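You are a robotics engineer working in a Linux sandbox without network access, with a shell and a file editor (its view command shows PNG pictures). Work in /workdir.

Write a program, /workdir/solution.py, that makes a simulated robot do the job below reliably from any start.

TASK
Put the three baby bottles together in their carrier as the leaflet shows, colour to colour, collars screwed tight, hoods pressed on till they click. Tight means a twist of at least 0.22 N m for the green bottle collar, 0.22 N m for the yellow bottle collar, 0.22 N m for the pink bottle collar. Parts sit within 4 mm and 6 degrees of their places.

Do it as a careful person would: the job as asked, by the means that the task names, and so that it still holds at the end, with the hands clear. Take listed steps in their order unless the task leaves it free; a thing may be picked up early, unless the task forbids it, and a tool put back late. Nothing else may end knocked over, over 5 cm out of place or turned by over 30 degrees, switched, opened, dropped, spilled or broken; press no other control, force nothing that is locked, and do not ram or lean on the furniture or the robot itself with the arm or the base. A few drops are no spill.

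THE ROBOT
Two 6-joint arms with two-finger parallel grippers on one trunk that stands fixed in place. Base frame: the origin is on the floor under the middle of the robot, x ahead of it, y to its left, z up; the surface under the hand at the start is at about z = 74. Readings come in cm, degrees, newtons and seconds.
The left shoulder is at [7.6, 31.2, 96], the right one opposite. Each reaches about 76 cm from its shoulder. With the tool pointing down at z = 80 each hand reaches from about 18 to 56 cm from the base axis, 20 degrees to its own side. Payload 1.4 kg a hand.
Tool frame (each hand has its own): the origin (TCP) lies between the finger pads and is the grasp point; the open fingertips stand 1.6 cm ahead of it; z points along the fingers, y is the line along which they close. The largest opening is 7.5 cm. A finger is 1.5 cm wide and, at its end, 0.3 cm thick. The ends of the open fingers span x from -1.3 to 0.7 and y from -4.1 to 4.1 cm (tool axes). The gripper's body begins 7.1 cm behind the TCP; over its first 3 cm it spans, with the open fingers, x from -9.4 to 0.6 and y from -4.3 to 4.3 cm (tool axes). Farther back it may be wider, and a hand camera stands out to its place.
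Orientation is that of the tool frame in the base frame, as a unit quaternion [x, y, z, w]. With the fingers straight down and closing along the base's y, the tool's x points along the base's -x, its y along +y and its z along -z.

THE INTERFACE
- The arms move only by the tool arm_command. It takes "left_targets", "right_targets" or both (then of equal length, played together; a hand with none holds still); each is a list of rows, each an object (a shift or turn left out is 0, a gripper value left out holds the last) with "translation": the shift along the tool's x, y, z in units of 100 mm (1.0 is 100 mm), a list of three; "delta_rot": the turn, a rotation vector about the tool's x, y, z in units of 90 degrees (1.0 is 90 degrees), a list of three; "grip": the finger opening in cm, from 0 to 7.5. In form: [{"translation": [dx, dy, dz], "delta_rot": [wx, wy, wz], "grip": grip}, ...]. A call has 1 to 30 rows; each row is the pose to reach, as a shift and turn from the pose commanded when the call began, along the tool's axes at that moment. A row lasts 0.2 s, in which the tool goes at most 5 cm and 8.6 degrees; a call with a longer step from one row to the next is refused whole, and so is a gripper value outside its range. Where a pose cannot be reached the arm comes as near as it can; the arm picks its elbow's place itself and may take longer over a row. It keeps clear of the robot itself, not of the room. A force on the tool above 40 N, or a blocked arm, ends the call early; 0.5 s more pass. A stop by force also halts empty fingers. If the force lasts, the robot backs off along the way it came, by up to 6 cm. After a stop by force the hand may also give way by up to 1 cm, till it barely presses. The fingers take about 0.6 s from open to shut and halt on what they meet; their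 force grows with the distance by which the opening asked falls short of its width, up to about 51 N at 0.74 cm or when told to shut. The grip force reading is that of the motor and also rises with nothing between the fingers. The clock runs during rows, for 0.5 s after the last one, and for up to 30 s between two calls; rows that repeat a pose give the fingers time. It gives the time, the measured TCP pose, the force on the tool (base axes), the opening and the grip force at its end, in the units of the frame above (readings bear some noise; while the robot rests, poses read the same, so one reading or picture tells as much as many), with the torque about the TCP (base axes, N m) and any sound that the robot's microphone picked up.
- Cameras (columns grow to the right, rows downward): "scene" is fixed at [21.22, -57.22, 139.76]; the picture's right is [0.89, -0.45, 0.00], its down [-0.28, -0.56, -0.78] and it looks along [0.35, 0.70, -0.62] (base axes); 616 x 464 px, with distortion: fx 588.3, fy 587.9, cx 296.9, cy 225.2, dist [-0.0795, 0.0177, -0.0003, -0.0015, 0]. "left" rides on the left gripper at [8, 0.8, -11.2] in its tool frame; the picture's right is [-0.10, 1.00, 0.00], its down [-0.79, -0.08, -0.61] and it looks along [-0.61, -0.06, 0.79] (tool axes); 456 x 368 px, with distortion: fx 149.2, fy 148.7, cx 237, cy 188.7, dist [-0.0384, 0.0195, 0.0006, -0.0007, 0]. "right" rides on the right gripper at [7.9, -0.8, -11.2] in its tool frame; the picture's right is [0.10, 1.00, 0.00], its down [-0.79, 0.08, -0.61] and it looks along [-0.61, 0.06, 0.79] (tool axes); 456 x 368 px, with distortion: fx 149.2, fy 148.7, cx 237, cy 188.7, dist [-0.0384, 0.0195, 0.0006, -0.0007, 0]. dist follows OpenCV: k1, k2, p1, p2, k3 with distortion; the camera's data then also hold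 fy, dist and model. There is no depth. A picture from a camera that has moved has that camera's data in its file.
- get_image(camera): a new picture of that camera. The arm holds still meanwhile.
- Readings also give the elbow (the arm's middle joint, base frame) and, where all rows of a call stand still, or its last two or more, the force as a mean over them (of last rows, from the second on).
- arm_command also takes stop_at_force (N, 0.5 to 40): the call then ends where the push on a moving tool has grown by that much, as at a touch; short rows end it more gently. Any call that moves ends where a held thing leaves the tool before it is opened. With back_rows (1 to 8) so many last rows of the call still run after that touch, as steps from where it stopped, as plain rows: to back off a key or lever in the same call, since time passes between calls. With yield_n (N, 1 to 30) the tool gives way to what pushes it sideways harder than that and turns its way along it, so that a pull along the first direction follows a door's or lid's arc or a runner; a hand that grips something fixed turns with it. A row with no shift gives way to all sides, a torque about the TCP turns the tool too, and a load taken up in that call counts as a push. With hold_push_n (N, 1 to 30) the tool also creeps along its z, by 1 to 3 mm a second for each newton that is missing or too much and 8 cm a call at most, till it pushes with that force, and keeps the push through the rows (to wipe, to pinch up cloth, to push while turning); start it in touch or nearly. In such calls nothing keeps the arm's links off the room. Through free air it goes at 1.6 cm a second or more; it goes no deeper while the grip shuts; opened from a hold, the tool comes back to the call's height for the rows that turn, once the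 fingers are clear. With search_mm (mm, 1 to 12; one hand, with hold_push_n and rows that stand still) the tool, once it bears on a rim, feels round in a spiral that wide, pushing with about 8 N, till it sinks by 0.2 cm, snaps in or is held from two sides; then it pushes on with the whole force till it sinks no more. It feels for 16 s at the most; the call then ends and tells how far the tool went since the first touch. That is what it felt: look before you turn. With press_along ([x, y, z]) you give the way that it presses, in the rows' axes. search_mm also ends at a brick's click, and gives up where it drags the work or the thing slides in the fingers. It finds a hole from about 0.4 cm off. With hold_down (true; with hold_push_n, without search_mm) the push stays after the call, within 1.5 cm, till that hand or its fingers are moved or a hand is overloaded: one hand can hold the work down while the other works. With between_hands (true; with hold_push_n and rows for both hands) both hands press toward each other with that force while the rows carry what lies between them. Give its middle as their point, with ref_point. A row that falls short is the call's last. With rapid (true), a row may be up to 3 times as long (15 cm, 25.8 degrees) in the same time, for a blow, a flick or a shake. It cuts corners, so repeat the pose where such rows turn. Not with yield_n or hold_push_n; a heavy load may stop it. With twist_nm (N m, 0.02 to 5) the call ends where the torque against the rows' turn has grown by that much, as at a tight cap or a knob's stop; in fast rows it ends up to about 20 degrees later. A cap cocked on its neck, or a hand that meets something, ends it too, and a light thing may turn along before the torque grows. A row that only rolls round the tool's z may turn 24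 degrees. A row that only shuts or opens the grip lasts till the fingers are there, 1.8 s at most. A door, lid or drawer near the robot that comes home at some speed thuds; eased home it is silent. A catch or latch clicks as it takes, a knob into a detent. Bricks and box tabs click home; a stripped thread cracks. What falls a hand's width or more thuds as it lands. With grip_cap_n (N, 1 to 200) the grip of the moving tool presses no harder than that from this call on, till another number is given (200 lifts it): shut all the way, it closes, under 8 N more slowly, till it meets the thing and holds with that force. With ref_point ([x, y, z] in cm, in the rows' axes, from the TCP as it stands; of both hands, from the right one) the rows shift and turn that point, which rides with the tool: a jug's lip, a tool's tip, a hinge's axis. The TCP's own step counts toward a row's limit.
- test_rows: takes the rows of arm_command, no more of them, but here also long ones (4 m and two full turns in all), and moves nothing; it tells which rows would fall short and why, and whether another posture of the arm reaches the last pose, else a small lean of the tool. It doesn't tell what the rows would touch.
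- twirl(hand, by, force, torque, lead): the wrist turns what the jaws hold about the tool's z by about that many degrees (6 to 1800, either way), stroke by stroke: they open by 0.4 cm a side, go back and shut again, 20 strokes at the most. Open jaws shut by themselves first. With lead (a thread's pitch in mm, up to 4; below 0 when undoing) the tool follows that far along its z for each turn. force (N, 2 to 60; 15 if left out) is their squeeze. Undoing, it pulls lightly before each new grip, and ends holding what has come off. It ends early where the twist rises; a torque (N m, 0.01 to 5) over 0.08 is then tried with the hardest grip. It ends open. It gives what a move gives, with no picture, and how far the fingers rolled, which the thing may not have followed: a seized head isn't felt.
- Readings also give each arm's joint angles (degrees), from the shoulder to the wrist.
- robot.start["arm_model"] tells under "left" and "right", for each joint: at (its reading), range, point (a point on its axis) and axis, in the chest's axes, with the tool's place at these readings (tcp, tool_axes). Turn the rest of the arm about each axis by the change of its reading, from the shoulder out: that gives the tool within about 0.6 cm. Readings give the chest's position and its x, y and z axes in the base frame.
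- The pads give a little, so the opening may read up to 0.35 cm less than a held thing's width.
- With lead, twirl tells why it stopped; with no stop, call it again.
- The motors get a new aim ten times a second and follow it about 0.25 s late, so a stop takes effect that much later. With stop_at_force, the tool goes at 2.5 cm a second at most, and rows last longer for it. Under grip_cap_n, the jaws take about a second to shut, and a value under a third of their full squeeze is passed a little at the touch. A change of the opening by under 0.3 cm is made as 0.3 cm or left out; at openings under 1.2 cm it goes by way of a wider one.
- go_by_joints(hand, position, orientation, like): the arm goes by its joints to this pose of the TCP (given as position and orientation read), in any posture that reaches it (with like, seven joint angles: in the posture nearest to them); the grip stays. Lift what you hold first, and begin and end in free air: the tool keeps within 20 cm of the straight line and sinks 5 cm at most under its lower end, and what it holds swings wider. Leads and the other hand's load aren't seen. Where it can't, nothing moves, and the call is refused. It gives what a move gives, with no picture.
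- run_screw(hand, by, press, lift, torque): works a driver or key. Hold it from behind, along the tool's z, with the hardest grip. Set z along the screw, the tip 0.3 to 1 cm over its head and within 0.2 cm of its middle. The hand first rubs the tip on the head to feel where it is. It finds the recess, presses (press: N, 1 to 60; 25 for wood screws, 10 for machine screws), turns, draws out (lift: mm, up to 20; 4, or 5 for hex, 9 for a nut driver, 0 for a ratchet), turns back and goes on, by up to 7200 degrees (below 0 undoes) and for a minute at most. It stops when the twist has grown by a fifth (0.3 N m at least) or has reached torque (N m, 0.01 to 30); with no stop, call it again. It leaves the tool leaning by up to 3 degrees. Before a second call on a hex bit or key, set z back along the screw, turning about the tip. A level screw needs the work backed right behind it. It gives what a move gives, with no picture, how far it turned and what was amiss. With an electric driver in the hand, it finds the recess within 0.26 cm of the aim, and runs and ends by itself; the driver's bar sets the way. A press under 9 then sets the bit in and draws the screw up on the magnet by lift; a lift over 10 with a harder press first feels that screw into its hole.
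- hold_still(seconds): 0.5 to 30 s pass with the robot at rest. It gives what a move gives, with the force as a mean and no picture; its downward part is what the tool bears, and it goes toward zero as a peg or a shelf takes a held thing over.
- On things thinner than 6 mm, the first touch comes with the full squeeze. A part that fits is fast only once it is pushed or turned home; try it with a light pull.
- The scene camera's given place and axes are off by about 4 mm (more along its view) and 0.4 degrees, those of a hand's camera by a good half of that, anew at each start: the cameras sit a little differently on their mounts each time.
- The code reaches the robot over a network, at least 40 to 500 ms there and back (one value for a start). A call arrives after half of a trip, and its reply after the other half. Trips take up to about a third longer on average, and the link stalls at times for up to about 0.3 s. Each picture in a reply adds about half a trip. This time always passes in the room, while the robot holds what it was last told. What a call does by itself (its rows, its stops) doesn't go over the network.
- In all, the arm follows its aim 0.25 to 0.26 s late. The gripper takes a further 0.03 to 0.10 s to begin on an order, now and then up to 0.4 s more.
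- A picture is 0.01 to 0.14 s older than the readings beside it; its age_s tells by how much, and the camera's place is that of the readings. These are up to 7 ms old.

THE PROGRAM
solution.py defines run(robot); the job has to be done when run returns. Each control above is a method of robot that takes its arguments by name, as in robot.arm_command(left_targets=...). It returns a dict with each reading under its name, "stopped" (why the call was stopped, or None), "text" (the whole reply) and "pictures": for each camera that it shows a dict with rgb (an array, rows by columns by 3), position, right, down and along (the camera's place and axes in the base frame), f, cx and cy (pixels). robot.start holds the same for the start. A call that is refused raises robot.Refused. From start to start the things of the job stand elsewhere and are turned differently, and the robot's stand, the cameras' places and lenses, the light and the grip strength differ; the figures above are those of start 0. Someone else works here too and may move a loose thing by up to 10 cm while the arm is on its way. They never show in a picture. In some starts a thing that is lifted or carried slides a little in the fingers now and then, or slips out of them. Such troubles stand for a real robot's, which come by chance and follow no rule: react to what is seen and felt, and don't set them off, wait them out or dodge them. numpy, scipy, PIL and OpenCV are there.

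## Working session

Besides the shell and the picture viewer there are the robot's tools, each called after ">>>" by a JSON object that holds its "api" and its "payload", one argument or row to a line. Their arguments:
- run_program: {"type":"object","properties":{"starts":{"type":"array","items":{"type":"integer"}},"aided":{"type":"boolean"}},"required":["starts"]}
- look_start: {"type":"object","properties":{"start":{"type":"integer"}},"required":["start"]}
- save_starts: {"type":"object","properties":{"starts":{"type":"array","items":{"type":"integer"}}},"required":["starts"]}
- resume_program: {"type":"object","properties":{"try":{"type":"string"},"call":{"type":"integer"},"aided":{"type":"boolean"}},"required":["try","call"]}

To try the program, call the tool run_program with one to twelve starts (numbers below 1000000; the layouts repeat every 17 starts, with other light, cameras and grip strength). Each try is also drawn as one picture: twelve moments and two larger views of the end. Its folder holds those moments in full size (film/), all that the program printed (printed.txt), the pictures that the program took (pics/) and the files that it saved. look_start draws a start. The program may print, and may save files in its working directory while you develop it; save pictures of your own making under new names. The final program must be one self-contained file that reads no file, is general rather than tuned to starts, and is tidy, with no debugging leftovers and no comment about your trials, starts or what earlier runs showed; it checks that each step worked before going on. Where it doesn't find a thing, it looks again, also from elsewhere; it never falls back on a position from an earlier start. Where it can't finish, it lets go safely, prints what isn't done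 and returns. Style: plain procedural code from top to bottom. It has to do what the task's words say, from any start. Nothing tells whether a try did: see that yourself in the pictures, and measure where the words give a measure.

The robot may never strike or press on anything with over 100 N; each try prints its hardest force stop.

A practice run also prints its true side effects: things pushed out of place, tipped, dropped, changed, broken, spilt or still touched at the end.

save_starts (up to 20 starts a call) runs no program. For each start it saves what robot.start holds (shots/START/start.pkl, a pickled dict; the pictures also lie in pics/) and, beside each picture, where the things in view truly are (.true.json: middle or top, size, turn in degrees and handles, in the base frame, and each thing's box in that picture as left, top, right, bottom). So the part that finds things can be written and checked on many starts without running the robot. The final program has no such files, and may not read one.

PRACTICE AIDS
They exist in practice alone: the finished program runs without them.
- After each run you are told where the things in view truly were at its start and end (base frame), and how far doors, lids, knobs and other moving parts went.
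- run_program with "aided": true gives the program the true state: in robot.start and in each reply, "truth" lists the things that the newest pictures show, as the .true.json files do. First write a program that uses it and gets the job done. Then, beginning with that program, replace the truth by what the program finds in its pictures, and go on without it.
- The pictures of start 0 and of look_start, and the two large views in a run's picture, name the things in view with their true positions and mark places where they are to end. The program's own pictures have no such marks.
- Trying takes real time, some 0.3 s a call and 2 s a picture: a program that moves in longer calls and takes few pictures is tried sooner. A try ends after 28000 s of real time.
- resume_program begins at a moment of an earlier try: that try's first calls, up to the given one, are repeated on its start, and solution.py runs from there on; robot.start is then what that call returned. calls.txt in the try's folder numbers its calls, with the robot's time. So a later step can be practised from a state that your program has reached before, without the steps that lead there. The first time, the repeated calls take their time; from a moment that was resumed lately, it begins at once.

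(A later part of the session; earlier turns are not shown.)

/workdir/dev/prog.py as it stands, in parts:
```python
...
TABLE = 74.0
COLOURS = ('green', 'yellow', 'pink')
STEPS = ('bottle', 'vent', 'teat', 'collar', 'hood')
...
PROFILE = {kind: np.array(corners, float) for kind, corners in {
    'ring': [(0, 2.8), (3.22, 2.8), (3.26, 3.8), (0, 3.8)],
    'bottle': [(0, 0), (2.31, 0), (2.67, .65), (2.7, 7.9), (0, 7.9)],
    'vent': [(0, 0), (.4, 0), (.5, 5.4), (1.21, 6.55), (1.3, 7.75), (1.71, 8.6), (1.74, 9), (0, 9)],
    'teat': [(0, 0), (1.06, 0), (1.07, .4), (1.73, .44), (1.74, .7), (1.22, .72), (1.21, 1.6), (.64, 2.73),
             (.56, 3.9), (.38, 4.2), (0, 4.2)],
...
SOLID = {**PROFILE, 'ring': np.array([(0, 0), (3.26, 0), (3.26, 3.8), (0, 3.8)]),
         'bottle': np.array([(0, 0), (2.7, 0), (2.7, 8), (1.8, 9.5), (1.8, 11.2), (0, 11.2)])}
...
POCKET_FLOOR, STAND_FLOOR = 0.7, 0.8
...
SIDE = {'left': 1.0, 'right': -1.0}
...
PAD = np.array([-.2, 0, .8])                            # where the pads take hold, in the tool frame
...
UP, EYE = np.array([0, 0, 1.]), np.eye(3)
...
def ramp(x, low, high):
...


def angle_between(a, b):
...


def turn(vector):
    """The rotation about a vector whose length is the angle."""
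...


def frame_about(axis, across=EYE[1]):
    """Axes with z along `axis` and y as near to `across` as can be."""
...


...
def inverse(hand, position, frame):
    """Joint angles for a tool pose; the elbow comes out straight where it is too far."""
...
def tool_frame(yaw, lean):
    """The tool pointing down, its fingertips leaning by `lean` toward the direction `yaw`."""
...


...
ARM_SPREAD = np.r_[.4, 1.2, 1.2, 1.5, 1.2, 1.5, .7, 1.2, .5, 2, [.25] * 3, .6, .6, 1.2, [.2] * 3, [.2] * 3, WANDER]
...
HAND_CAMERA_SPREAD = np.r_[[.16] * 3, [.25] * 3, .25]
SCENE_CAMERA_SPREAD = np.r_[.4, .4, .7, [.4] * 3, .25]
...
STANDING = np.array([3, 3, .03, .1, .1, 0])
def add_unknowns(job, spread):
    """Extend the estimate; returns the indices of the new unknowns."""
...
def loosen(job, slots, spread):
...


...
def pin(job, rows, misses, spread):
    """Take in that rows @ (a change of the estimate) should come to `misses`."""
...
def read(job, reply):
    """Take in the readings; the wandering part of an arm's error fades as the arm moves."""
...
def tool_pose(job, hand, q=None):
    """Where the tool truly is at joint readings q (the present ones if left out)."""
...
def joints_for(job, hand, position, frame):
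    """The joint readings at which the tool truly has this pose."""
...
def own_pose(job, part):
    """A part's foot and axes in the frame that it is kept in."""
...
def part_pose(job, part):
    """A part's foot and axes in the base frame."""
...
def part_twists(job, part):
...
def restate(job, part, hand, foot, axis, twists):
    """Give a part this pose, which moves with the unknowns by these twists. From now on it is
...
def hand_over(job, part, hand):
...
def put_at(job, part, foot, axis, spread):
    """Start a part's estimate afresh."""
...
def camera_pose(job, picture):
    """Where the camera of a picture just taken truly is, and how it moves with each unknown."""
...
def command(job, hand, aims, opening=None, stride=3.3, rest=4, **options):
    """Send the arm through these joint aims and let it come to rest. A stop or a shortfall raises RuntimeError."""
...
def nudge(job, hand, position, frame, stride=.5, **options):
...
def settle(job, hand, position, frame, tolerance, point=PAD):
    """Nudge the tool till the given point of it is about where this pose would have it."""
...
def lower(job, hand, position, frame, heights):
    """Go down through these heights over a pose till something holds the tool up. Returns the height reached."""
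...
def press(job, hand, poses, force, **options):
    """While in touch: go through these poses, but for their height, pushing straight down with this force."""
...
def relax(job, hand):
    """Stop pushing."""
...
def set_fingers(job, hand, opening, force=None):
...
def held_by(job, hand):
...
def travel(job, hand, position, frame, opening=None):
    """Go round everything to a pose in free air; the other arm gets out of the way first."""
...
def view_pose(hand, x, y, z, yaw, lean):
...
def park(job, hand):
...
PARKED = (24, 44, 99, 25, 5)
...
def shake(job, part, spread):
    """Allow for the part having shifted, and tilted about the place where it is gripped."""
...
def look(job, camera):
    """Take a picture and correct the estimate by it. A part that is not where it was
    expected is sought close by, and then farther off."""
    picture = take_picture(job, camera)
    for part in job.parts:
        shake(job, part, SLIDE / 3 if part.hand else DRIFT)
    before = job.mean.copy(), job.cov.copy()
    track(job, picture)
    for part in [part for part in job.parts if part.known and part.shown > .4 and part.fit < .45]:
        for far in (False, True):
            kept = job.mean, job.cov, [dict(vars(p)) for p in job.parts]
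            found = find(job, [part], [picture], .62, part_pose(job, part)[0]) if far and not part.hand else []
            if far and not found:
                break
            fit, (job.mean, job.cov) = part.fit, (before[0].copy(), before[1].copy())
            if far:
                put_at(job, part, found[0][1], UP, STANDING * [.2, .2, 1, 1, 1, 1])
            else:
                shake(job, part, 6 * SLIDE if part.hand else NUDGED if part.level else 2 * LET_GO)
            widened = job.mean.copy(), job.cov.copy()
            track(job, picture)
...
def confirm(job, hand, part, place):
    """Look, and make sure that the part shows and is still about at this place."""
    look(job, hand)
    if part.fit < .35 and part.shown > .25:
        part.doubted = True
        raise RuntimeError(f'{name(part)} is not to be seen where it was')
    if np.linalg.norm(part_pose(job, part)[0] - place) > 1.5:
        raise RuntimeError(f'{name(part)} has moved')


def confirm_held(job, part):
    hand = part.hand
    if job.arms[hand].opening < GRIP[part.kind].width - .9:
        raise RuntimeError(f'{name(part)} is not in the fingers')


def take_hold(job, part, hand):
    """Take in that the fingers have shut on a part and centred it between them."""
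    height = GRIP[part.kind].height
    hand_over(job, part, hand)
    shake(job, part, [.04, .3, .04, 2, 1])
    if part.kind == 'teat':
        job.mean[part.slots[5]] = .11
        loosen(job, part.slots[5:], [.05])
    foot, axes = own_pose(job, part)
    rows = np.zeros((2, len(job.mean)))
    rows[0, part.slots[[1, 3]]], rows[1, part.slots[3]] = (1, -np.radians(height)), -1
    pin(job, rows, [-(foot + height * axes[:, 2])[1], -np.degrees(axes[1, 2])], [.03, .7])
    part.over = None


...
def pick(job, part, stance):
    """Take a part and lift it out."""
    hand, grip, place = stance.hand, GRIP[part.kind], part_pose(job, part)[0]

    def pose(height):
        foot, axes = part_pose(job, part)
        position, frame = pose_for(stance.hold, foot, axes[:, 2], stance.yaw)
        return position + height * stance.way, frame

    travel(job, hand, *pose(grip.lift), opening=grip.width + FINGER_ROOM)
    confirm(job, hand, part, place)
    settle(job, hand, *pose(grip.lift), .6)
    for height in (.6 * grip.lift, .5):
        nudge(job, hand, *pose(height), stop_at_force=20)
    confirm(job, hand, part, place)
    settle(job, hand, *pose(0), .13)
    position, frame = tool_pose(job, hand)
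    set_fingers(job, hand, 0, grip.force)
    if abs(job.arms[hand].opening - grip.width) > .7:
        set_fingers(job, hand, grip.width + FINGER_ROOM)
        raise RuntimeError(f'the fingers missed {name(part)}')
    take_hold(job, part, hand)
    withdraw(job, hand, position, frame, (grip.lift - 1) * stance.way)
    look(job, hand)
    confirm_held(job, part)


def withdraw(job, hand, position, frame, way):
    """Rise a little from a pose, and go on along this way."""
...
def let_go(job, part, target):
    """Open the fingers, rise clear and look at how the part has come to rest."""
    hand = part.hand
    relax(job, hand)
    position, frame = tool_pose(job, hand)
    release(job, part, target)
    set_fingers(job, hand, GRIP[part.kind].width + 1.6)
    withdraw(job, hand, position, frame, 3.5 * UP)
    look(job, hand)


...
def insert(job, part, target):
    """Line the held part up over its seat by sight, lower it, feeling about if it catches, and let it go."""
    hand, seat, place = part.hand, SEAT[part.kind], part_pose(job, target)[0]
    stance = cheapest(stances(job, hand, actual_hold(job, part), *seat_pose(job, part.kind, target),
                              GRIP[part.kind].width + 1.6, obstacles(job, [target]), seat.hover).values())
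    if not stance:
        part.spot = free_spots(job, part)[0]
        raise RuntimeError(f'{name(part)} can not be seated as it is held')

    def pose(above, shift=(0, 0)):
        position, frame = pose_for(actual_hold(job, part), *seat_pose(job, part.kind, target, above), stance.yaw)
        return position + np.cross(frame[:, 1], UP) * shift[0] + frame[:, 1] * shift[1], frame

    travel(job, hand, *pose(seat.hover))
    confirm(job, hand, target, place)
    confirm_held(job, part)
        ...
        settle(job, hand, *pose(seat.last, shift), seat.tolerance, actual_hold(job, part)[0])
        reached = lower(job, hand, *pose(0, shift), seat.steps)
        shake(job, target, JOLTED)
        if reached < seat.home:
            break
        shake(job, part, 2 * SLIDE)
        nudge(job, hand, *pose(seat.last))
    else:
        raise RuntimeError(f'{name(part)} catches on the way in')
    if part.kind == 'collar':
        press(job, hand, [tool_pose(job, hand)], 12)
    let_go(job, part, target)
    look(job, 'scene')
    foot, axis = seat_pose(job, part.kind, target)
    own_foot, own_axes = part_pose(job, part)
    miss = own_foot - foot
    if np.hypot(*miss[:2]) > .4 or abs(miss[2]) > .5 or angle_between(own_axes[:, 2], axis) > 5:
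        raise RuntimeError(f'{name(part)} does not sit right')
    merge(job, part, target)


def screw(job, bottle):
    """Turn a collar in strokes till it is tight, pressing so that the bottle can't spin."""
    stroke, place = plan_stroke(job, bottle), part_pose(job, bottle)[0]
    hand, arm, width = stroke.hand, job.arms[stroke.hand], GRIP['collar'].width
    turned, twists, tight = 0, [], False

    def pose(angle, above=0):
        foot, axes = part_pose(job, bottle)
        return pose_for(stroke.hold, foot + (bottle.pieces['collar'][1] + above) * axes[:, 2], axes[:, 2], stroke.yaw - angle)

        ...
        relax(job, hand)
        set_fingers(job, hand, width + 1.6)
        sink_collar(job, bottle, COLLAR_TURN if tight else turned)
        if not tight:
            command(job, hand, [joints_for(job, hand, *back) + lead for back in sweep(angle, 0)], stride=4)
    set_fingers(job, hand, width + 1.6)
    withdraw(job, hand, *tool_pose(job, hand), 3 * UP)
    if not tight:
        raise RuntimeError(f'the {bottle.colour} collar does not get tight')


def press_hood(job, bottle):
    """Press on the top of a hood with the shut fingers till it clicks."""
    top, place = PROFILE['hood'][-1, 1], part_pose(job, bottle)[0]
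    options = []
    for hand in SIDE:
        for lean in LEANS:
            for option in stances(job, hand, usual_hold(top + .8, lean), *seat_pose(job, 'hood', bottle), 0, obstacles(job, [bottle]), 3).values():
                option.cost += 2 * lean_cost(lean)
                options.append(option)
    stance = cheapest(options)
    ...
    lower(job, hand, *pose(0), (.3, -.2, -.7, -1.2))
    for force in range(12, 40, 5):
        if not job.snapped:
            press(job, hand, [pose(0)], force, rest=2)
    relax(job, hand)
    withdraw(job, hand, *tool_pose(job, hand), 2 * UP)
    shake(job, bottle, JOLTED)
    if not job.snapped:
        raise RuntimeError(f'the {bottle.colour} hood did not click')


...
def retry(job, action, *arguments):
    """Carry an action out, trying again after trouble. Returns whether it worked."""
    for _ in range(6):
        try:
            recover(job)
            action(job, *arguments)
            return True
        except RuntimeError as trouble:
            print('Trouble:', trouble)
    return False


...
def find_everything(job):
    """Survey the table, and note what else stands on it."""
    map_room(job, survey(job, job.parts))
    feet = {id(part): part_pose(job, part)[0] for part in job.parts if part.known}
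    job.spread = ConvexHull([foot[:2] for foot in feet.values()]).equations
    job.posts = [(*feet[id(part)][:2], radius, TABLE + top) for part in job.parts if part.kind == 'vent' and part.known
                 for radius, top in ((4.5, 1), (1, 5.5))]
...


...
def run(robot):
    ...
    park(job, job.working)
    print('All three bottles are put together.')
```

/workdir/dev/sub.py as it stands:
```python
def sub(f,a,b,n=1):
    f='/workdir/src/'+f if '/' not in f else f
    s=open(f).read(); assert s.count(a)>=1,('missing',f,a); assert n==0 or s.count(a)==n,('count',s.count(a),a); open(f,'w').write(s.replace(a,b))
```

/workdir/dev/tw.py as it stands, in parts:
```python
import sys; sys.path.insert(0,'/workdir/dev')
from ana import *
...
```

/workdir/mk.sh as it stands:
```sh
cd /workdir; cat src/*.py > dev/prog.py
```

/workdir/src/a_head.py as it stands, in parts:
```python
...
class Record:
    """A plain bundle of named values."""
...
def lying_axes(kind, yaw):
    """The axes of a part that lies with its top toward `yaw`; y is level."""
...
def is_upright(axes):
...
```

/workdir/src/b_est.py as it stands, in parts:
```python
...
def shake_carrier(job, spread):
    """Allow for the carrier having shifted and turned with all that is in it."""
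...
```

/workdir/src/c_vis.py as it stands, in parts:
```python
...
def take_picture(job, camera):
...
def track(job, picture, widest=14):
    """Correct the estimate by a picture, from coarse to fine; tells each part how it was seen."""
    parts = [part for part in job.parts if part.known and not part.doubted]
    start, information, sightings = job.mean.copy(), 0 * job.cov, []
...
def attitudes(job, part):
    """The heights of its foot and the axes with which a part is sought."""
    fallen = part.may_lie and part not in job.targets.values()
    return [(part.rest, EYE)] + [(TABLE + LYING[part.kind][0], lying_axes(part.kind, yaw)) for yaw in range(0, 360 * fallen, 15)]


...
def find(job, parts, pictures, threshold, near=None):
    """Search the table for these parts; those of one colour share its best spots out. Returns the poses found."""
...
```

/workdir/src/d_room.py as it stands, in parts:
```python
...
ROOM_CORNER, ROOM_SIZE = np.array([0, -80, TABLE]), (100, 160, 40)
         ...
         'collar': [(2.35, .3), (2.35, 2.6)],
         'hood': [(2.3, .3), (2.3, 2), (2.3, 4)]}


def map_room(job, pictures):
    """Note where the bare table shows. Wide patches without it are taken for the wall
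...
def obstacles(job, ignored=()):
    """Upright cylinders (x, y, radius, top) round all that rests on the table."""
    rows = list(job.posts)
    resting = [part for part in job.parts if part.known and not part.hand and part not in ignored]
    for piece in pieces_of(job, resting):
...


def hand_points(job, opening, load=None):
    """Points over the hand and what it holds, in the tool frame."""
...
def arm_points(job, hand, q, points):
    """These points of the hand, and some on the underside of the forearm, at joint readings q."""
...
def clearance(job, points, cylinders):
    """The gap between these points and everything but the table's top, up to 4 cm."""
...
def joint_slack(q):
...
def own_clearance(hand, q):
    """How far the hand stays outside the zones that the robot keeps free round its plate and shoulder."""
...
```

```bash
cd /workdir; cat > src/f_look.py <<'E'
# ---------------------------------------------------------------- keeping watch

# Two rounds of poses, given as PARKED is, from which a hand's camera overlooks the table.
ROUNDS = ([PARKED, (36, 34, 100, 5, 22), (41, 10, 100, -15, 20), (29, 12, 100, -25, 0)],
          [(28, 32, 99, -10, 0), (42, 24, 99, -10, 30), (40, 2, 99, -35, 25), (27, 2, 99, -40, 5)])
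DRIFT = np.array([.01, .01, 0, 0, 0])


def judge(part):
    """What the last picture told of a part: True if it is where it is thought to be, False if not, else None."""
    return None if part.shown < 10 else part.fit > (.3 if part.colour == 'white' else .42)


def doubt(job, part):
    """Note that a part has to be sought; whatever is in the carrier goes with it."""
    part.doubted = True
    if part in job.targets.values():
        for other in job.parts:
            other.doubted |= other.over is not None or other in job.targets.values()


def follow(job, part, picture, before):
    """Seek a part that is not where it was expected, first close by and then farther off.
    `before` is the estimate without this picture; it is returned with what was changed in it."""
    kept, fields, fit = (job.mean, job.cov), [dict(vars(other)) for other in job.parts], part.fit
    in_carrier = part in job.targets.values()
    for far in (False, True):
        found = find(job, [part], [picture], .62, part_pose(job, part)[0]) if far and not part.hand else {}
        if far and not found:
            break
        if far and in_carrier:
            doubt(job, part)
            break
        job.mean, job.cov = before[0].copy(), before[1].copy()
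        if far:
            put_at(job, part, *found[part], .2)
        elif in_carrier:
            shake_carrier(job, .7)
        else:
            shake(job, part, part.play)
        widened = job.mean.copy(), job.cov.copy()
        track(job, picture)
        if judge(part) and part.fit > max(.5, fit + .25):
            return widened
        job.mean, job.cov = kept
        for other, values in zip(job.parts, fields):
            vars(other).update(values)
    return before


def look(job, camera):
    """Take a picture and correct the estimate by it."""
    picture = take_picture(job, camera)
    for part in job.parts:
        shake(job, part, SLIDING / 18 if part.hand else DRIFT)
    before = job.mean.copy(), job.cov.copy()
    track(job, picture)
    for part in job.parts:
        if judge(part) is False and not part.doubted:
            before = follow(job, part, picture, before)
    for part in job.parts:
        part.seen |= bool(judge(part))
    picture.eye, picture.axes, _ = camera_pose(job, picture)
    return picture


def survey(job):
    """Look the table over with all cameras, and find afresh what is in doubt and all that might be
    taken for it. Returns the pictures."""
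    colours = {part.colour for part in job.parts if part.doubted or not part.known}
    wanted = [part for part in job.parts if part.doubted
              or part.colour in colours and not (part.hand or part.over or part in job.targets.values())]
    views, pictures = ROUNDS[job.surveys % 2], []
    job.surveys += 1
    for hand in SIDE:
        park(job, hand)
    for camera, view in [('scene', None)] + [(hand, view) for hand in SIDE for view in views]:
        if view:
            travel(job, camera, *view_pose(camera, *view))
        picture = look(job, camera)
        pictures.append((job.reply, picture))
        plain = find(job, [part for part in wanted if not part.known and not part.doubted], [picture], .75)
        for part, pose in plain.items():
            put_at(job, part, *pose)
        if plain:
            track(job, picture, 4)
    found = find(job, wanted, [picture for _, picture in pictures], .35)
    for part in wanted:
        part.doubted = part not in found
        if part in found:
            put_at(job, part, *found[part], .2)
    for reply, picture in pictures:
        read(job, reply)
        track(job, picture)
    return [picture for _, picture in pictures]


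E
cat > src/g_plan.py <<'E'
# ---------------------------------------------------------------- choosing grips

# How each kind is gripped: the height on it, its width there, the force and how far to lift it out.
GRIP = {'bottle': Record(height=10.4, width=3.5, force=15, lift=5),
        'vent': Record(height=8.85, width=3.45, force=12, lift=6),
        'teat': Record(height=1.75, width=2.2, force=3, lift=5),
        'collar': Record(height=1.25, width=4.6, force=15, lift=5),
        'hood': Record(height=1.5, width=4.45, force=15, lift=5.5)}
# How each kind is seated: its foot's height over the bottle's; then, over that seat, the heights at which
# it is lined up first and last, those it is lowered through, and the one that it has to get below.
SEAT = {'bottle': Record(height=0, hover=6.5, last=3.7, steps=(2.9, 2.3, 1.7, .4, -.15), home=1, tolerance=.08),
        'vent': Record(height=2.7, hover=10.5, last=3, steps=(1.9, 1.1), home=1.8, tolerance=.2),
        'teat': Record(height=11.3, hover=3.5, last=1.1, steps=(.5, -.05), home=.7, tolerance=.06),
        'collar': Record(height=10.6, hover=7, last=2.4, steps=(1.6, 1, .4, -.2), home=.5, tolerance=.08),
        'hood': Record(height=12.3, hover=5.5, last=1.6, steps=(.9, .3, -.25), home=.5, tolerance=.08)}
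ROOM_TO_TAKE, ROOM_TO_LEAVE = 2.0, 1.6      # by how much the fingers open wider than a part
YAW_STEP = 15
# How far the fingers may lean against a part's axis when it stands and when it lies.
LEANS, WIDE_LEANS = range(-30, 51, 5), range(-90, 91, 5)


def name(part):
    return f'the {part.colour} {part.kind}'


def usual_hold(height, lean):
    """Foot and axis, in the tool frame, of a part that is gripped at this height and lean."""
    axis = tool_frame(0, lean)[2]
    return PAD - (height + .25 * min(1, abs(lean) / 30)) * axis, axis


def actual_hold(job, part):
    foot, axes = own_pose(job, part)
    return foot, axes[:, 2]


def standing_hold(kind, hold):
    """The hold by which to stand a part on the table. Where the hand can't lean as far as that
    would take, a squat part is put on its edge, from where it tips onto its foot."""
    foot, axis = hold
    lean = np.degrees(np.arctan2(-axis[0], -axis[2]))
    tilt = np.clip(lean - np.clip(lean, -35, 42), -35, 35) * (kind not in ('bottle', 'vent'))
    upward = turn([0, -tilt, 0]) @ axis
    return foot - PROFILE[kind][1, 0] * np.sin(np.radians(abs(tilt))) * upward, upward


def pose_for(hold, foot, axes, yaw):
    """The tool pose that has a part, held so, at this foot and these axes."""
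    frame = axes @ turn(yaw * UP) @ frame_about(hold[1]).T
    return foot - frame @ hold[0], frame


def seat_pose(job, kind, target, above=0):
    """Where a part's foot and axes belong on its ring or bottle."""
    foot, axes = part_pose(job, target)
    return foot + (SEAT[kind].height + POCKET_FLOOR * (target.kind == 'ring') + above) * axes[:, 2], axes


def cheapest(options):
    return min(options, key=lambda option: option.cost, default=None)


def lean_cost(lean):
    return ((lean - 8) / 31) ** 2


def stances(job, hand, hold, foot, axes, opening, cylinders, rise, aslant=False):
    """All yaws about a part at which the hand can be there and `rise` above, each with a cost.
    With `aslant`, the hand may also come in along its fingers."""
    points, found = hand_points(job, opening), {}
    for yaw in range(0, 360, YAW_STEP):
        position, frame = pose_for(hold, foot, axes, yaw)
        lean = np.degrees(np.arctan2(-frame[2, 0], -frame[2, 2]))
        if not -45 < lean < 58 or abs(frame[2, 1]) > (.7 if is_upright(axes) else .2):
            continue
        if joint_slack(inverse(hand, position, frame)) < -4:
            continue
        for way in [UP, -frame[:, 2]][:1 + aslant]:
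            joints = [joints_for(job, hand, position + height * way, frame) for height in (0, rise / 3, rise)]
            slack, own = min(map(joint_slack, joints)), min(own_clearance(hand, q) for q in joints)
            if slack < 3 or own < .6:
                continue
            gap = min(clearance(job, arm_points(job, hand, q, points), cylinders) for q in joints)
            cost = (abs(joints[0][5]) / 120 + abs(joints[0][4] - 90) / 50 + lean_cost(lean) + .5 * (way is not UP)
                    + 1.5 * ramp(slack, 12, 3) ** 2 + 2 * ramp(own, 2.5, .6) ** 2 + 3 * ramp(gap, 1.8, .2) ** 2)
            if gap > .2 and (yaw not in found or cost < found[yaw].cost):
                found[yaw] = Record(hand=hand, hold=hold, yaw=yaw, way=way, cost=cost)
    return found


def grips(job, part, foot, axes, cylinders, rise, styles=None, aslant=False, standing=False):
    """The best stance about a part at this pose for each style of grip (hand and lean) that has one."""
    grip, found = GRIP[part.kind], {}
    for hand, lean in styles or [(hand, lean) for hand in SIDE for lean in (LEANS if is_upright(axes) else WIDE_LEANS)]:
        hold = usual_hold(grip.height, lean)
        hold = standing_hold(part.kind, hold) if standing else hold
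        stance = cheapest(stances(job, hand, hold, foot, axes, grip.width + ROOM_TO_TAKE, cylinders, rise, aslant).values())
        if stance:
            found[hand, lean] = stance
    return found


def ways_to_take(job, part, cylinders, styles=None):
    foot, axes = part_pose(job, part)
    return grips(job, part, foot, axes, cylinders, GRIP[part.kind].lift, styles, part.kind != 'vent' or not is_upright(axes))


def finished_bottles(job):
    """Upright cylinders round the bottles as they will stand in the end."""
    return np.array([(*part_pose(job, target)[0][:2], radius, TABLE + top)
                     for target in job.targets.values() for radius, top in ((2.7, 9.5), (2.3, 15), (1, 16.5))])


def will_be_blocked(job, part):
    """Whether a part would be hard to get at once the bottles stand in the carrier."""
    gone = [other for other in job.parts if other.kind in STEPS[:STEPS.index(part.kind) + 1]]
    cylinders = np.vstack([obstacles(job, gone), finished_bottles(job)])
    return not any(way.cost < 4 for lean in sorted(LEANS, key=lean_cost) for hand in SIDE
                   for way in ways_to_take(job, part, cylinders, [(hand, lean)]).values())


def free_spots(job, part, radius):
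    """Bare places of this radius amid the parts, the roomiest and most central first."""
    spots = np.stack(np.meshgrid(np.arange(26, 60, 2), np.arange(-24, 34, 2)), -1).reshape(-1, 2)
    spots = spots[(spots @ job.spread[:, :2].T + job.spread[:, 2]).max(1) < 0]
    cylinders = obstacles(job, [part])
    room = (np.linalg.norm(spots[:, None] - cylinders[:, :2], axis=-1) - cylinders[:, 2]).min(1)
    room = np.minimum(room, job.room[tuple((spots - ROOM_CORNER[:2]).astype(int).T)][:, 0])
    chosen = []
    for index in np.argsort(np.linalg.norm(spots - [38, 0], axis=1) / 6 - np.minimum(room, 7)):
        if room[index] > radius and all(np.linalg.norm(spots[index] - spot[:2]) > 5 for spot in chosen):
            chosen.append(np.r_[spots[index], TABLE])
    return chosen[:10]


def resting_poses(job, part, lying):
    """Feet and axes with which a part can be put down: upright, and if asked also on its side."""
    poses = [(spot, EYE) for spot in ([job.sockets[part]] if part.kind == 'vent' else free_spots(job, part, 3.6))]
    half = SOLID[part.kind][-1, 1] / 2
    for spot in free_spots(job, part, half + 2)[:3 * lying]:
        for axes in (lying_axes(part.kind, yaw) for yaw in range(0, 360, 45)):
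            poses.append((np.r_[spot[:2] - half * axes[:2, 2], TABLE + LYING[part.kind][0]], axes))
    return poses


def plan_grip(job, part, aside=False):
    """The best grip on a part. Where that can't seat it, or it is only to be moved aside,
    the plan also tells where to put it down again."""
    def best(ways, few):
        return sorted(ways, key=lambda style: ways[style].cost)[:6 if few else None]

    around, lift, upright = obstacles(job, [part, part.over]), GRIP[part.kind].lift, is_upright(part_pose(job, part)[1])
    takes = ways_to_take(job, part, around)
    puts = grips(job, part, *seat_pose(job, part.kind, part.target), obstacles(job, [part, part.target]), SEAT[part.kind].hover)
    plans = [Record(cost=takes[style].cost + puts[style].cost, stance=takes[style], detour=[])
             for style in takes if style in puts and not aside]
    if takes and puts and not any(plan.cost < 5 for plan in plans):
        later = around if part.kind == 'bottle' else np.vstack([around, finished_bottles(job)])
        for foot, axes in resting_poses(job, part, not upright):
            standing = is_upright(axes)
            there = grips(job, part, foot, axes, around, lift, best(takes, upright), standing=standing)
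            back = there and grips(job, part, foot, axes, later, lift, best(puts, True) if standing else None)
            if back:
                first = min(there, key=lambda style: takes[style].cost + there[style].cost)
                onward = min(back[style].cost + (puts[style].cost if style in puts else 9 + lean_cost(style[1])) for style in back)
                plans.append(Record(cost=takes[first].cost + there[first].cost + onward + 3 + 3 * part.relays,
                                    stance=takes[first], detour=[(foot, axes)]))
    if not plans:
        raise RuntimeError(f'no hand can take {name(part)} to its place')
    return cheapest(plans)


def plan_stroke(job, bottle):
    """The stance at which to grip a collar for screwing, with the angle it can be turned from there."""
    foot, axes = seat_pose(job, 'collar', bottle)
    grip, cylinders, strokes = GRIP['collar'], obstacles(job, [bottle]), []
    for hand in SIDE:
        for lean in LEANS:
            found = stances(job, hand, usual_hold(grip.height, lean), foot, axes, grip.width + ROOM_TO_LEAVE, cylinders, 4)
            for yaw, first in found.items():
                costs = [first.cost]
                while len(costs) < 9 and (yaw - YAW_STEP * len(costs)) % 360 in found:
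                    costs.append(found[(yaw - YAW_STEP * len(costs)) % 360].cost)
                    span = YAW_STEP * (len(costs) - 1)
                    strokes.append(Record(**{**vars(first), 'span': span, 'cost': max(costs) + lean_cost(lean) + 300 / span}))
    if not strokes:
        raise RuntimeError(f'no hand can turn the {bottle.colour} collar')
    return cheapest(strokes)


def plan_press(job, bottle):
    """The stance at which the shut fingers touch the top of a hood."""
    foot, axes = seat_pose(job, 'hood', bottle)
    cylinders, options = obstacles(job, [bottle]), []
    for hand in SIDE:
        for lean in LEANS:
            for option in stances(job, hand, usual_hold(PROFILE['hood'][-1, 1] + .8, lean), foot, axes, 0, cylinders, 3).values():
                option.cost += 3 * lean_cost(lean)
                options.append(option)
    if not options:
        raise RuntimeError(f'no hand can press the {bottle.colour} hood')
    return cheapest(options)


E
cat > src/h_task.py <<'E'
# ---------------------------------------------------------------- what handling does to the estimate

def take_hold(job, part, hand):
    """Take in that the fingers have shut on a part and centred it between them."""
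    height = GRIP[part.kind].height
    hand_over(job, part, hand)
    shake(job, part, [.04, .3, .04, 2, 1])
    if part.kind == 'teat':
        job.mean[part.slots[5]] = .11
        loosen(job, part.slots[5:], [.05])
    foot, axes = own_pose(job, part)
    rows = np.zeros((2, len(job.mean)))
    rows[0, part.slots[[1, 3]]], rows[1, part.slots[3]] = (1, -np.radians(height)), -1
    pin(job, rows, [-(foot + height * axes[:, 2])[1], -np.degrees(axes[1, 2])], [.03, .7])
    part.over, part.play = None, SLIDING


def leave_on_seat(job, part):
    """Take in that a part has been let go over its seat."""
    foot, axes = seat_pose(job, part.kind, part.target)
    restate(job, part, None, foot, axes[:, 2], part_twists(job, part.target))
    shake(job, part, SEATED / 2)
    part.over, part.play, part.seen, part.doubted = part.target, SEATED, False, False


def merge(job, part):
    """From now on a seated part counts as one with its bottle; the bottle stands level in its ring."""
    target = part.target
    if part.kind == 'bottle':
        part.rest, part.play, part.over = TABLE + POCKET_FLOOR, STANDING, None
        (foot, axes), twists = part_pose(job, part), part_twists(job, part)
        rows = np.vstack([twists[2] + np.cross(twists[3:].T, foot)[:, 2], np.degrees(twists[3:5])])
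        pin(job, rows, np.r_[part.rest - foot[2], np.degrees(np.cross(axes[:, 2], UP)[:2])], UNEVEN[2:5])
        part.pieces['ring'] = part.colour, -POCKET_FLOOR
        job.targets[part.colour] = part
    else:
        target.pieces[part.kind] = part.colour, SEAT[part.kind].height
    job.parts.remove(target if part.kind == 'bottle' else part)


def sits_right(job, part):
    """Whether a part has been seen on its seat, straight and all the way down."""
    if not part.over or not part.seen or part.doubted:
        return False
    (foot, axes), (own_foot, own_axes) = seat_pose(job, part.kind, part.over), part_pose(job, part)
    miss, tilt = own_foot - foot, angle_between(own_axes[:, 2], axes[:, 2])
    if part.kind == 'vent':  # only its top shows, and once that is down the neck centres it
        miss += GRIP['vent'].height * (own_axes[:, 2] - axes[:, 2])
        return np.hypot(*miss[:2]) < .9 and miss[2] < .7
    return np.hypot(*miss[:2]) < .4 and miss[2] < .5 and tilt < 5


# ---------------------------------------------------------------- handling parts

# Shifts (along the hand and across it) that are tried in turn when a part catches on its way in.
FEELS = [(0, 0), (.2, 0), (-.2, 0), (0, .2), (0, -.2), (.35, 0), (-.35, 0)]
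COLLAR_TRAVEL, COLLAR_TURN = .5, 600        # how far a collar sinks, and about how far it turns
SCREW_PUSH, TIGHT_TWIST = 16, .3


def confirm(job, hand, part, place):
    """Look, and make sure that the part is still about at this place."""
    look(job, hand)
    if judge(part) is False:
        doubt(job, part)
    if part.doubted:
        raise RuntimeError(f'{name(part)} is not to be seen where it was')
    if np.linalg.norm(part_pose(job, part)[0] - place) > 1.5:
        raise RuntimeError(f'{name(part)} has moved')


def confirm_held(job, part):
    if job.arms[part.hand].opening < .5:
        raise RuntimeError(f'{name(part)} is not in the fingers')


def pick(job, part, plan):
    """Take a part and lift it out, unless it turns out to sit right already."""
    stance, grip, place = plan.stance, GRIP[part.kind], part_pose(job, part)[0]
    hand = stance.hand

    def pose(height):
        position, frame = pose_for(stance.hold, *part_pose(job, part), stance.yaw)
        return position + height * stance.way, frame

    travel(job, hand, *pose(grip.lift), opening=grip.width + ROOM_TO_TAKE)
    confirm(job, hand, part, place)
    if sits_right(job, part):
        return
    settle(job, hand, *pose(grip.lift), .6)
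    for height in (.6 * grip.lift, .5):
        nudge(job, hand, *pose(height), stop_at_force=20)
    confirm(job, hand, part, place)
    settle(job, hand, *pose(0), .13)
    set_fingers(job, hand, 0, grip.force)
    if abs(job.arms[hand].opening - grip.width) > .7:
        doubt(job, part)
        raise RuntimeError(f'the fingers missed {name(part)}')
    foot, axes = part_pose(job, part)
    if part.kind == 'vent' and is_upright(axes) and not part.over:
        job.sockets[part] = foot
    take_hold(job, part, hand)
    part.detour, job.snapped = plan.detour, False
    withdraw(job, hand, (grip.lift - 1) * stance.way)
    look(job, hand)
    look(job, 'scene')
    confirm_held(job, part)


def let_go(job, hand, width):
    """Open the fingers, rise clear and look at how the part has come to rest."""
    set_fingers(job, hand, width + ROOM_TO_LEAVE)
    withdraw(job, hand, 3.5 * UP)
    look(job, hand)


def set_down(job, part):
    """Put the held part down at the first of its resting poses that the hand can get to."""
    hand, grip = part.hand, GRIP[part.kind]
    lying = abs(actual_hold(job, part)[1][2]) < .65

    def hold():
        return standing_hold(part.kind, actual_hold(job, part)) if is_upright(axes) else actual_hold(job, part)

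    for foot, axes in part.detour + resting_poses(job, part, lying):
        stance = cheapest(stances(job, hand, hold(), foot, axes, grip.width + ROOM_TO_LEAVE, obstacles(job), 3).values())
        if stance:
            break
    else:
        raise RuntimeError(f'there is no room to put {name(part)} down')
    clear = 5.2 if part.kind == 'vent' and is_upright(axes) else 1
    travel(job, hand, *pose_for(hold(), foot + (clear + 2) * UP, axes, stance.yaw))
    look(job, hand)
    confirm_held(job, part)
    settle(job, hand, *pose_for(hold(), foot + (clear + .5) * UP, axes, stance.yaw), .2, hold()[0])
    if lower(job, hand, *pose_for(hold(), foot, axes, stance.yaw), np.arange(clear, -.3, -.6)) > 1:
        raise RuntimeError(f'{name(part)} meets something on the way down')
    relax(job, hand)
    put_at(job, part, foot, axes, .5)
    part.relays, part.detour = part.relays + 1, []
    let_go(job, hand, grip.width)


def insert(job, part):
    """Line the held part up over its seat by sight, lower it, feeling about if it catches, and let it go."""
    hand, target, seat, width = part.hand, part.target, SEAT[part.kind], GRIP[part.kind].width
    place = part_pose(job, target)[0]
    stance = cheapest(stances(job, hand, actual_hold(job, part), *seat_pose(job, part.kind, target),
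                              width + ROOM_TO_LEAVE, obstacles(job, [target]), seat.hover).values())
    if not stance:
        part.detour = resting_poses(job, part, False)
        raise RuntimeError(f'{name(part)} can not be seated as it is held')

    def pose(above, shift=(0, 0)):
        position, frame = pose_for(actual_hold(job, part), *seat_pose(job, part.kind, target, above), stance.yaw)
        return position + np.cross(frame[:, 1], UP) * shift[0] + frame[:, 1] * shift[1], frame

    travel(job, hand, *pose(seat.hover))
    confirm(job, hand, target, place)
    confirm_held(job, part)
    settle(job, hand, *pose(seat.hover), .35, actual_hold(job, part)[0])
    confirm(job, 'scene', target, place)
    nudge(job, hand, *pose(seat.last + .3), stop_at_force=20)
    for shift in FEELS:
        confirm(job, hand, target, place)
        confirm_held(job, part)
        settle(job, hand, *pose(seat.last, shift), seat.tolerance, actual_hold(job, part)[0])
        reached = lower(job, hand, *pose(0, shift), seat.steps)
        shake_carrier(job, .06)
        if reached < seat.home:
            break
        shake(job, part, SLIDING / 3)
        nudge(job, hand, *pose(seat.last))
    else:
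        part.detour = resting_poses(job, part, False)
        raise RuntimeError(f'{name(part)} catches on the way in')
    if part.kind == 'collar':
        press(job, hand, [tool_pose(job, hand)], 12)
    relax(job, hand)
    leave_on_seat(job, part)
    let_go(job, hand, width)
    look(job, 'scene')
    if not sits_right(job, part):
        raise RuntimeError(f'{name(part)} does not sit right')


def screw(job, bottle):
    """Turn a collar in strokes till it is tight, pressing so that the bottle can't spin."""
    stroke, place = plan_stroke(job, bottle), part_pose(job, bottle)[0]
    hand, arm, width = stroke.hand, job.arms[stroke.hand], GRIP['collar'].width

    def pose(angle, above=0):
        foot, axes = part_pose(job, bottle)
        return pose_for(stroke.hold, foot + (bottle.pieces['collar'][1] + above) * axes[:, 2], axes, stroke.yaw - angle)

    def sweep(start, end):
        return [pose(angle) for angle in np.linspace(start, end, 2 + int(abs(end - start) / 7.6))[1:]]

    travel(job, hand, *pose(0, 4), opening=width + ROOM_TO_LEAVE)
    confirm(job, hand, bottle, place)
    settle(job, hand, *pose(0, 4), .4)
    for above in (2, .3):
        nudge(job, hand, *pose(0, above), stop_at_force=20)
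    while not bottle.tight:
        if bottle.turned > 3 * COLLAR_TURN:
            raise RuntimeError(f'the {bottle.colour} collar does not get tight')
        confirm(job, hand, bottle, place)
        settle(job, hand, *pose(0), .12)
        set_fingers(job, hand, 0, 40)
        if abs(arm.opening - width) > .5:
            raise RuntimeError(f'the fingers missed the {bottle.colour} collar')
        angle, lead, push = 0, arm.lead, SCREW_PUSH + 6 * ramp(bottle.turned, 700, 900)
        press(job, hand, [pose(0)], push)
        while angle < stroke.span and not bottle.tight:
            step = min(stroke.span - angle, 30 if bottle.turned < .9 * COLLAR_TURN else 15)
            press(job, hand, sweep(angle, angle + step), push, stride=4)
            angle, bottle.turned = angle + step, bottle.turned + step
            bottle.twists.append(arm.torque[2])
            bottle.tight = bottle.turned > .75 * COLLAR_TURN and arm.torque[2] - np.median(bottle.twists[:12]) > TIGHT_TWIST
        bottle.pieces['collar'] = bottle.colour, SEAT['collar'].height - COLLAR_TRAVEL * min(1, bottle.turned / COLLAR_TURN)
        shake_carrier(job, .06)
        relax(job, hand)
        set_fingers(job, hand, width + ROOM_TO_LEAVE)
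        if not bottle.tight:
            command(job, hand, [joints_for(job, hand, *back) + lead for back in sweep(angle, 0)], stride=4)
    withdraw(job, hand, 3 * UP)
    return True


def press_hood(job, bottle):
    """Press on the top of a hood with the shut fingers till it clicks."""
    if job.snapped:
        return True
    stance, place = plan_press(job, bottle), part_pose(job, bottle)[0]
    hand = stance.hand

    def pose(above):
        return pose_for(stance.hold, *seat_pose(job, 'hood', bottle, above), stance.yaw)

    travel(job, hand, *pose(3))
    confirm(job, hand, bottle, place)
    set_fingers(job, hand, 0, 20)
    settle(job, hand, *pose(1), .15)
    lower(job, hand, *pose(0), (.3, -.2, -.7, -1.2))
    for force in range(12, 40, 5):
        if not job.snapped:
            press(job, hand, [pose(0)], force, rest=2)
    shake_carrier(job, .06)
    relax(job, hand)
    withdraw(job, hand, 2 * UP)
    if not job.snapped:
        raise RuntimeError(f'the {bottle.colour} hood did not click')
    return True


# ---------------------------------------------------------------- after trouble

def note_slip(job, part):
    """Take in that a part has left the fingers: it has fallen on its seat or has to be sought."""
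    foot = part_pose(job, part)[0]
    if np.hypot(*(foot - part_pose(job, part.target)[0])[:2]) < 1.5:
        leave_on_seat(job, part)
    else:
        put_at(job, part, np.r_[foot[:2], part.rest], EYE)
        doubt(job, part)
    part.detour = []


def back_out(job, hand):
    """Let go of what is not being carried, and rise straight up till the hand and its load are clear."""
    arm, load = job.arms[hand], held_by(job, hand)
    if load:
        set_fingers(job, hand, 0, GRIP[load.kind].force)
        shake(job, load, SLIDING / 2)
        if arm.opening < .5:
            note_slip(job, load)
    elif arm.shut and arm.opening > .5:
        set_fingers(job, hand, arm.opening + ROOM_TO_LEAVE)
    position, frame = tool_pose(job, hand)
    points, cylinders = hand_points(job, arm.opening, held_by(job, hand)), obstacles(job)
    for rise in range(13):
        q = joints_for(job, hand, position + rise * UP, frame)
        if joint_slack(q) < 4 or clearance(job, arm_points(job, hand, q, points), cylinders) > 1.2:
            break
    if rise:
        withdraw(job, hand, (rise - 1) * UP)


def recover(job):
    """Get the hand clear, seek what is in doubt and put down what is not to be carried on."""
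    if job.upset and job.working:
        back_out(job, job.working)
    job.upset = False
    if any(part.doubted for part in job.parts):
        survey(job)
    for part in job.parts:
        if part.doubted and part.over:  # it is nowhere on the table, so it may be on its seat still
            leave_on_seat(job, part)
        if part.hand and part.detour:
            set_down(job, part)


def attempt(job, action, *arguments):
    """Try an action once. Returns whether it has done what it is for."""
    try:
        recover(job)
        return action(job, *arguments)
    except RuntimeError as trouble:
        print('Trouble:', trouble)
        job.upset = True
        return False


# ---------------------------------------------------------------- the job

MOST_TRIES = 12


def new_job(robot):
    job = Record(robot=robot, reply=robot.start, mean=np.zeros(0), cov=np.zeros((0, 0)), arms={}, cameras={},
                 parts=[], targets={}, sockets={}, room=np.full(ROOM_SIZE, 99.), spread=None,
                 surveys=0, working=None, snapped=False, upset=False)
    job.cameras['scene'] = add_unknowns(job, SCENE_CAMERA_SPREAD)
    for hand in SIDE:
        job.cameras[hand] = add_unknowns(job, HAND_CAMERA_SPREAD)
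        job.arms[hand] = Record(slots=add_unknowns(job, ARM_SPREAD), q=np.zeros(6), lead=np.zeros(6), shut=False)
    for kind in ('ring',) + STEPS:
        for colour in {'vent': ['blue'] * 3, 'teat': ['white'] * 3}.get(kind, COLOURS):
            job.parts.append(Record(kind=kind, colour=colour, pieces={kind: (colour, 0)}, slots=add_unknowns(job, UNEVEN),
                                    rest=TABLE + STAND_FLOOR * (kind == 'vent'), known=False, doubted=False, seen=False,
                                    shown=0, fit=0, hand=None, over=None, target=None, detour=[], relays=0, tries=0,
                                    turned=0, twists=[], tight=False))
    read(job, robot.start)
    for arm in job.arms.values():
        arm.aim = arm.q.copy()
    return job


def find_everything(job):
    """Survey the table, and note what else stands on it."""
    pictures = survey(job)
    map_room(job, pictures)
    while any(part.doubted for part in job.parts):
        if job.surveys > 3:
            raise RuntimeError('not found: ' + ', '.join(name(part) for part in job.parts if part.doubted))
        pictures += survey(job)
        map_room(job, pictures)
    feet = {part: part_pose(job, part)[0] for part in job.parts}
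    job.spread = ConvexHull([foot[:2] for foot in feet.values()]).equations
    job.sockets = {part: foot for part, foot in feet.items() if part.kind == 'vent'}
    job.targets = {ring.colour: ring for ring in sorted(feet, key=lambda part: -feet[part][0]) if ring.kind == 'ring'}


def plan_and_pick(job, part, aside=False):
    for needed in (part, part.target):
        if needed.doubted:
            raise RuntimeError(f'{name(needed)} is not to be found')
    pick(job, part, plan_grip(job, part, aside))


def move_aside(job, part):
    plan_and_pick(job, part, aside=True)
    set_down(job, part)


def bring_on(job, part):
    """Bring a part one leg nearer to its seat. Returns whether it sits there."""
    if not part.hand and not sits_right(job, part):
        plan_and_pick(job, part)
    if part.hand:
        (set_down if part.detour else insert)(job, part)
    return sits_right(job, part)


def clear_the_way(job):
    """Move the parts aside that the bottles in the carrier would shield."""
    for part in job.parts:
        if part.kind in STEPS[2:] and not part.relays and will_be_blocked(job, part):
            part.target = job.targets.get(part.colour, next(iter(job.targets.values())))
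            attempt(job, move_aside, part)


def next_part(job, kind):
    """The part of this kind to go on with, given its target; None once all are seated.
    The far bottle is served first, and a part that keeps failing waits for the others."""
    open_targets = [target for target in job.targets.values() if kind not in target.pieces]
    parts = [part for part in job.parts if part.kind == kind and part not in job.targets.values()]
    for part in parts:
        taken = [other.over for other in parts if other is not part]
        part.target = part.over or next(target for target in open_targets if target not in taken
                                        and (target.colour == part.colour or part.colour not in COLOURS))
    return min(parts, default=None, key=lambda part: (
        not part.hand, not part.over, part.tries // 3, open_targets.index(part.target), part_pose(job, part)[0][0]))


def carry_out(job, kind):
    """Do one step of the leaflet on all three bottles."""
    finish = {'collar': screw, 'hood': press_hood}.get(kind)
    while part := next_part(job, kind):
        if kind == 'bottle' and not part.tries:
            clear_the_way(job)
        part.tries += 1
        if part.tries > MOST_TRIES:
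            raise RuntimeError(f'{name(part)} does not get onto its seat')
        if attempt(job, bring_on, part):
            merge(job, part)
            if finish and not any(attempt(job, finish, part.target) for _ in range(5)):
                raise RuntimeError(f'{name(part)} does not get fast')


def stand_back(job):
    """Put down whatever is held, and take the hands away."""
    for part in job.parts:
        if part.hand:
            set_down(job, part)
    for hand in SIDE:
        park(job, hand)
    return True


def run(robot):
    job, left = new_job(robot), list(STEPS)
    try:
        find_everything(job)
        for kind in STEPS:
            carry_out(job, kind)
            left.remove(kind)
        print('All three bottles are put together.')
    except RuntimeError as trouble:
        print(f'Not done: the {"s, ".join(left)}s ({trouble}).')
    for _ in range(3):
        if attempt(job, stand_back):
            break
E
cat > /tmp/e.py <<'E'
import sys; sys.path.insert(0,'/workdir/dev')
from sub import sub
sub('c_vis.py',"fallen = part.may_lie and part not in","fallen = part.doubted and part not in")
sub('c_vis.py',"part.may_lie","part.doubted",2)
sub('d_room.py',"    rows = list(job.posts)\n","    rows = [(x, y, radius, TABLE + top) for x, y, _ in job.sockets.values() for radius, top in STAND_COVER]\n")
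sub('d_room.py',"""         'hood': [(2.3, .3), (2.3, 2), (2.3, 4)]}
""","""         'hood': [(2.3, .3), (2.3, 2), (2.3, 4)]}
STAND_COVER = [(4.5, 1), (1, 5.5)]
""")
E
python3 /tmp/e.py; sh mk.sh; python3 dev/lint.py dev/prog.py | grep -v "unused local"; wc -l dev/prog.py
```

```text
unused globals []
fields never read ['inner', 'normals', 'points', 'scale', 'score']
longest line 165 lines 1705
1705 dev/prog.py
```

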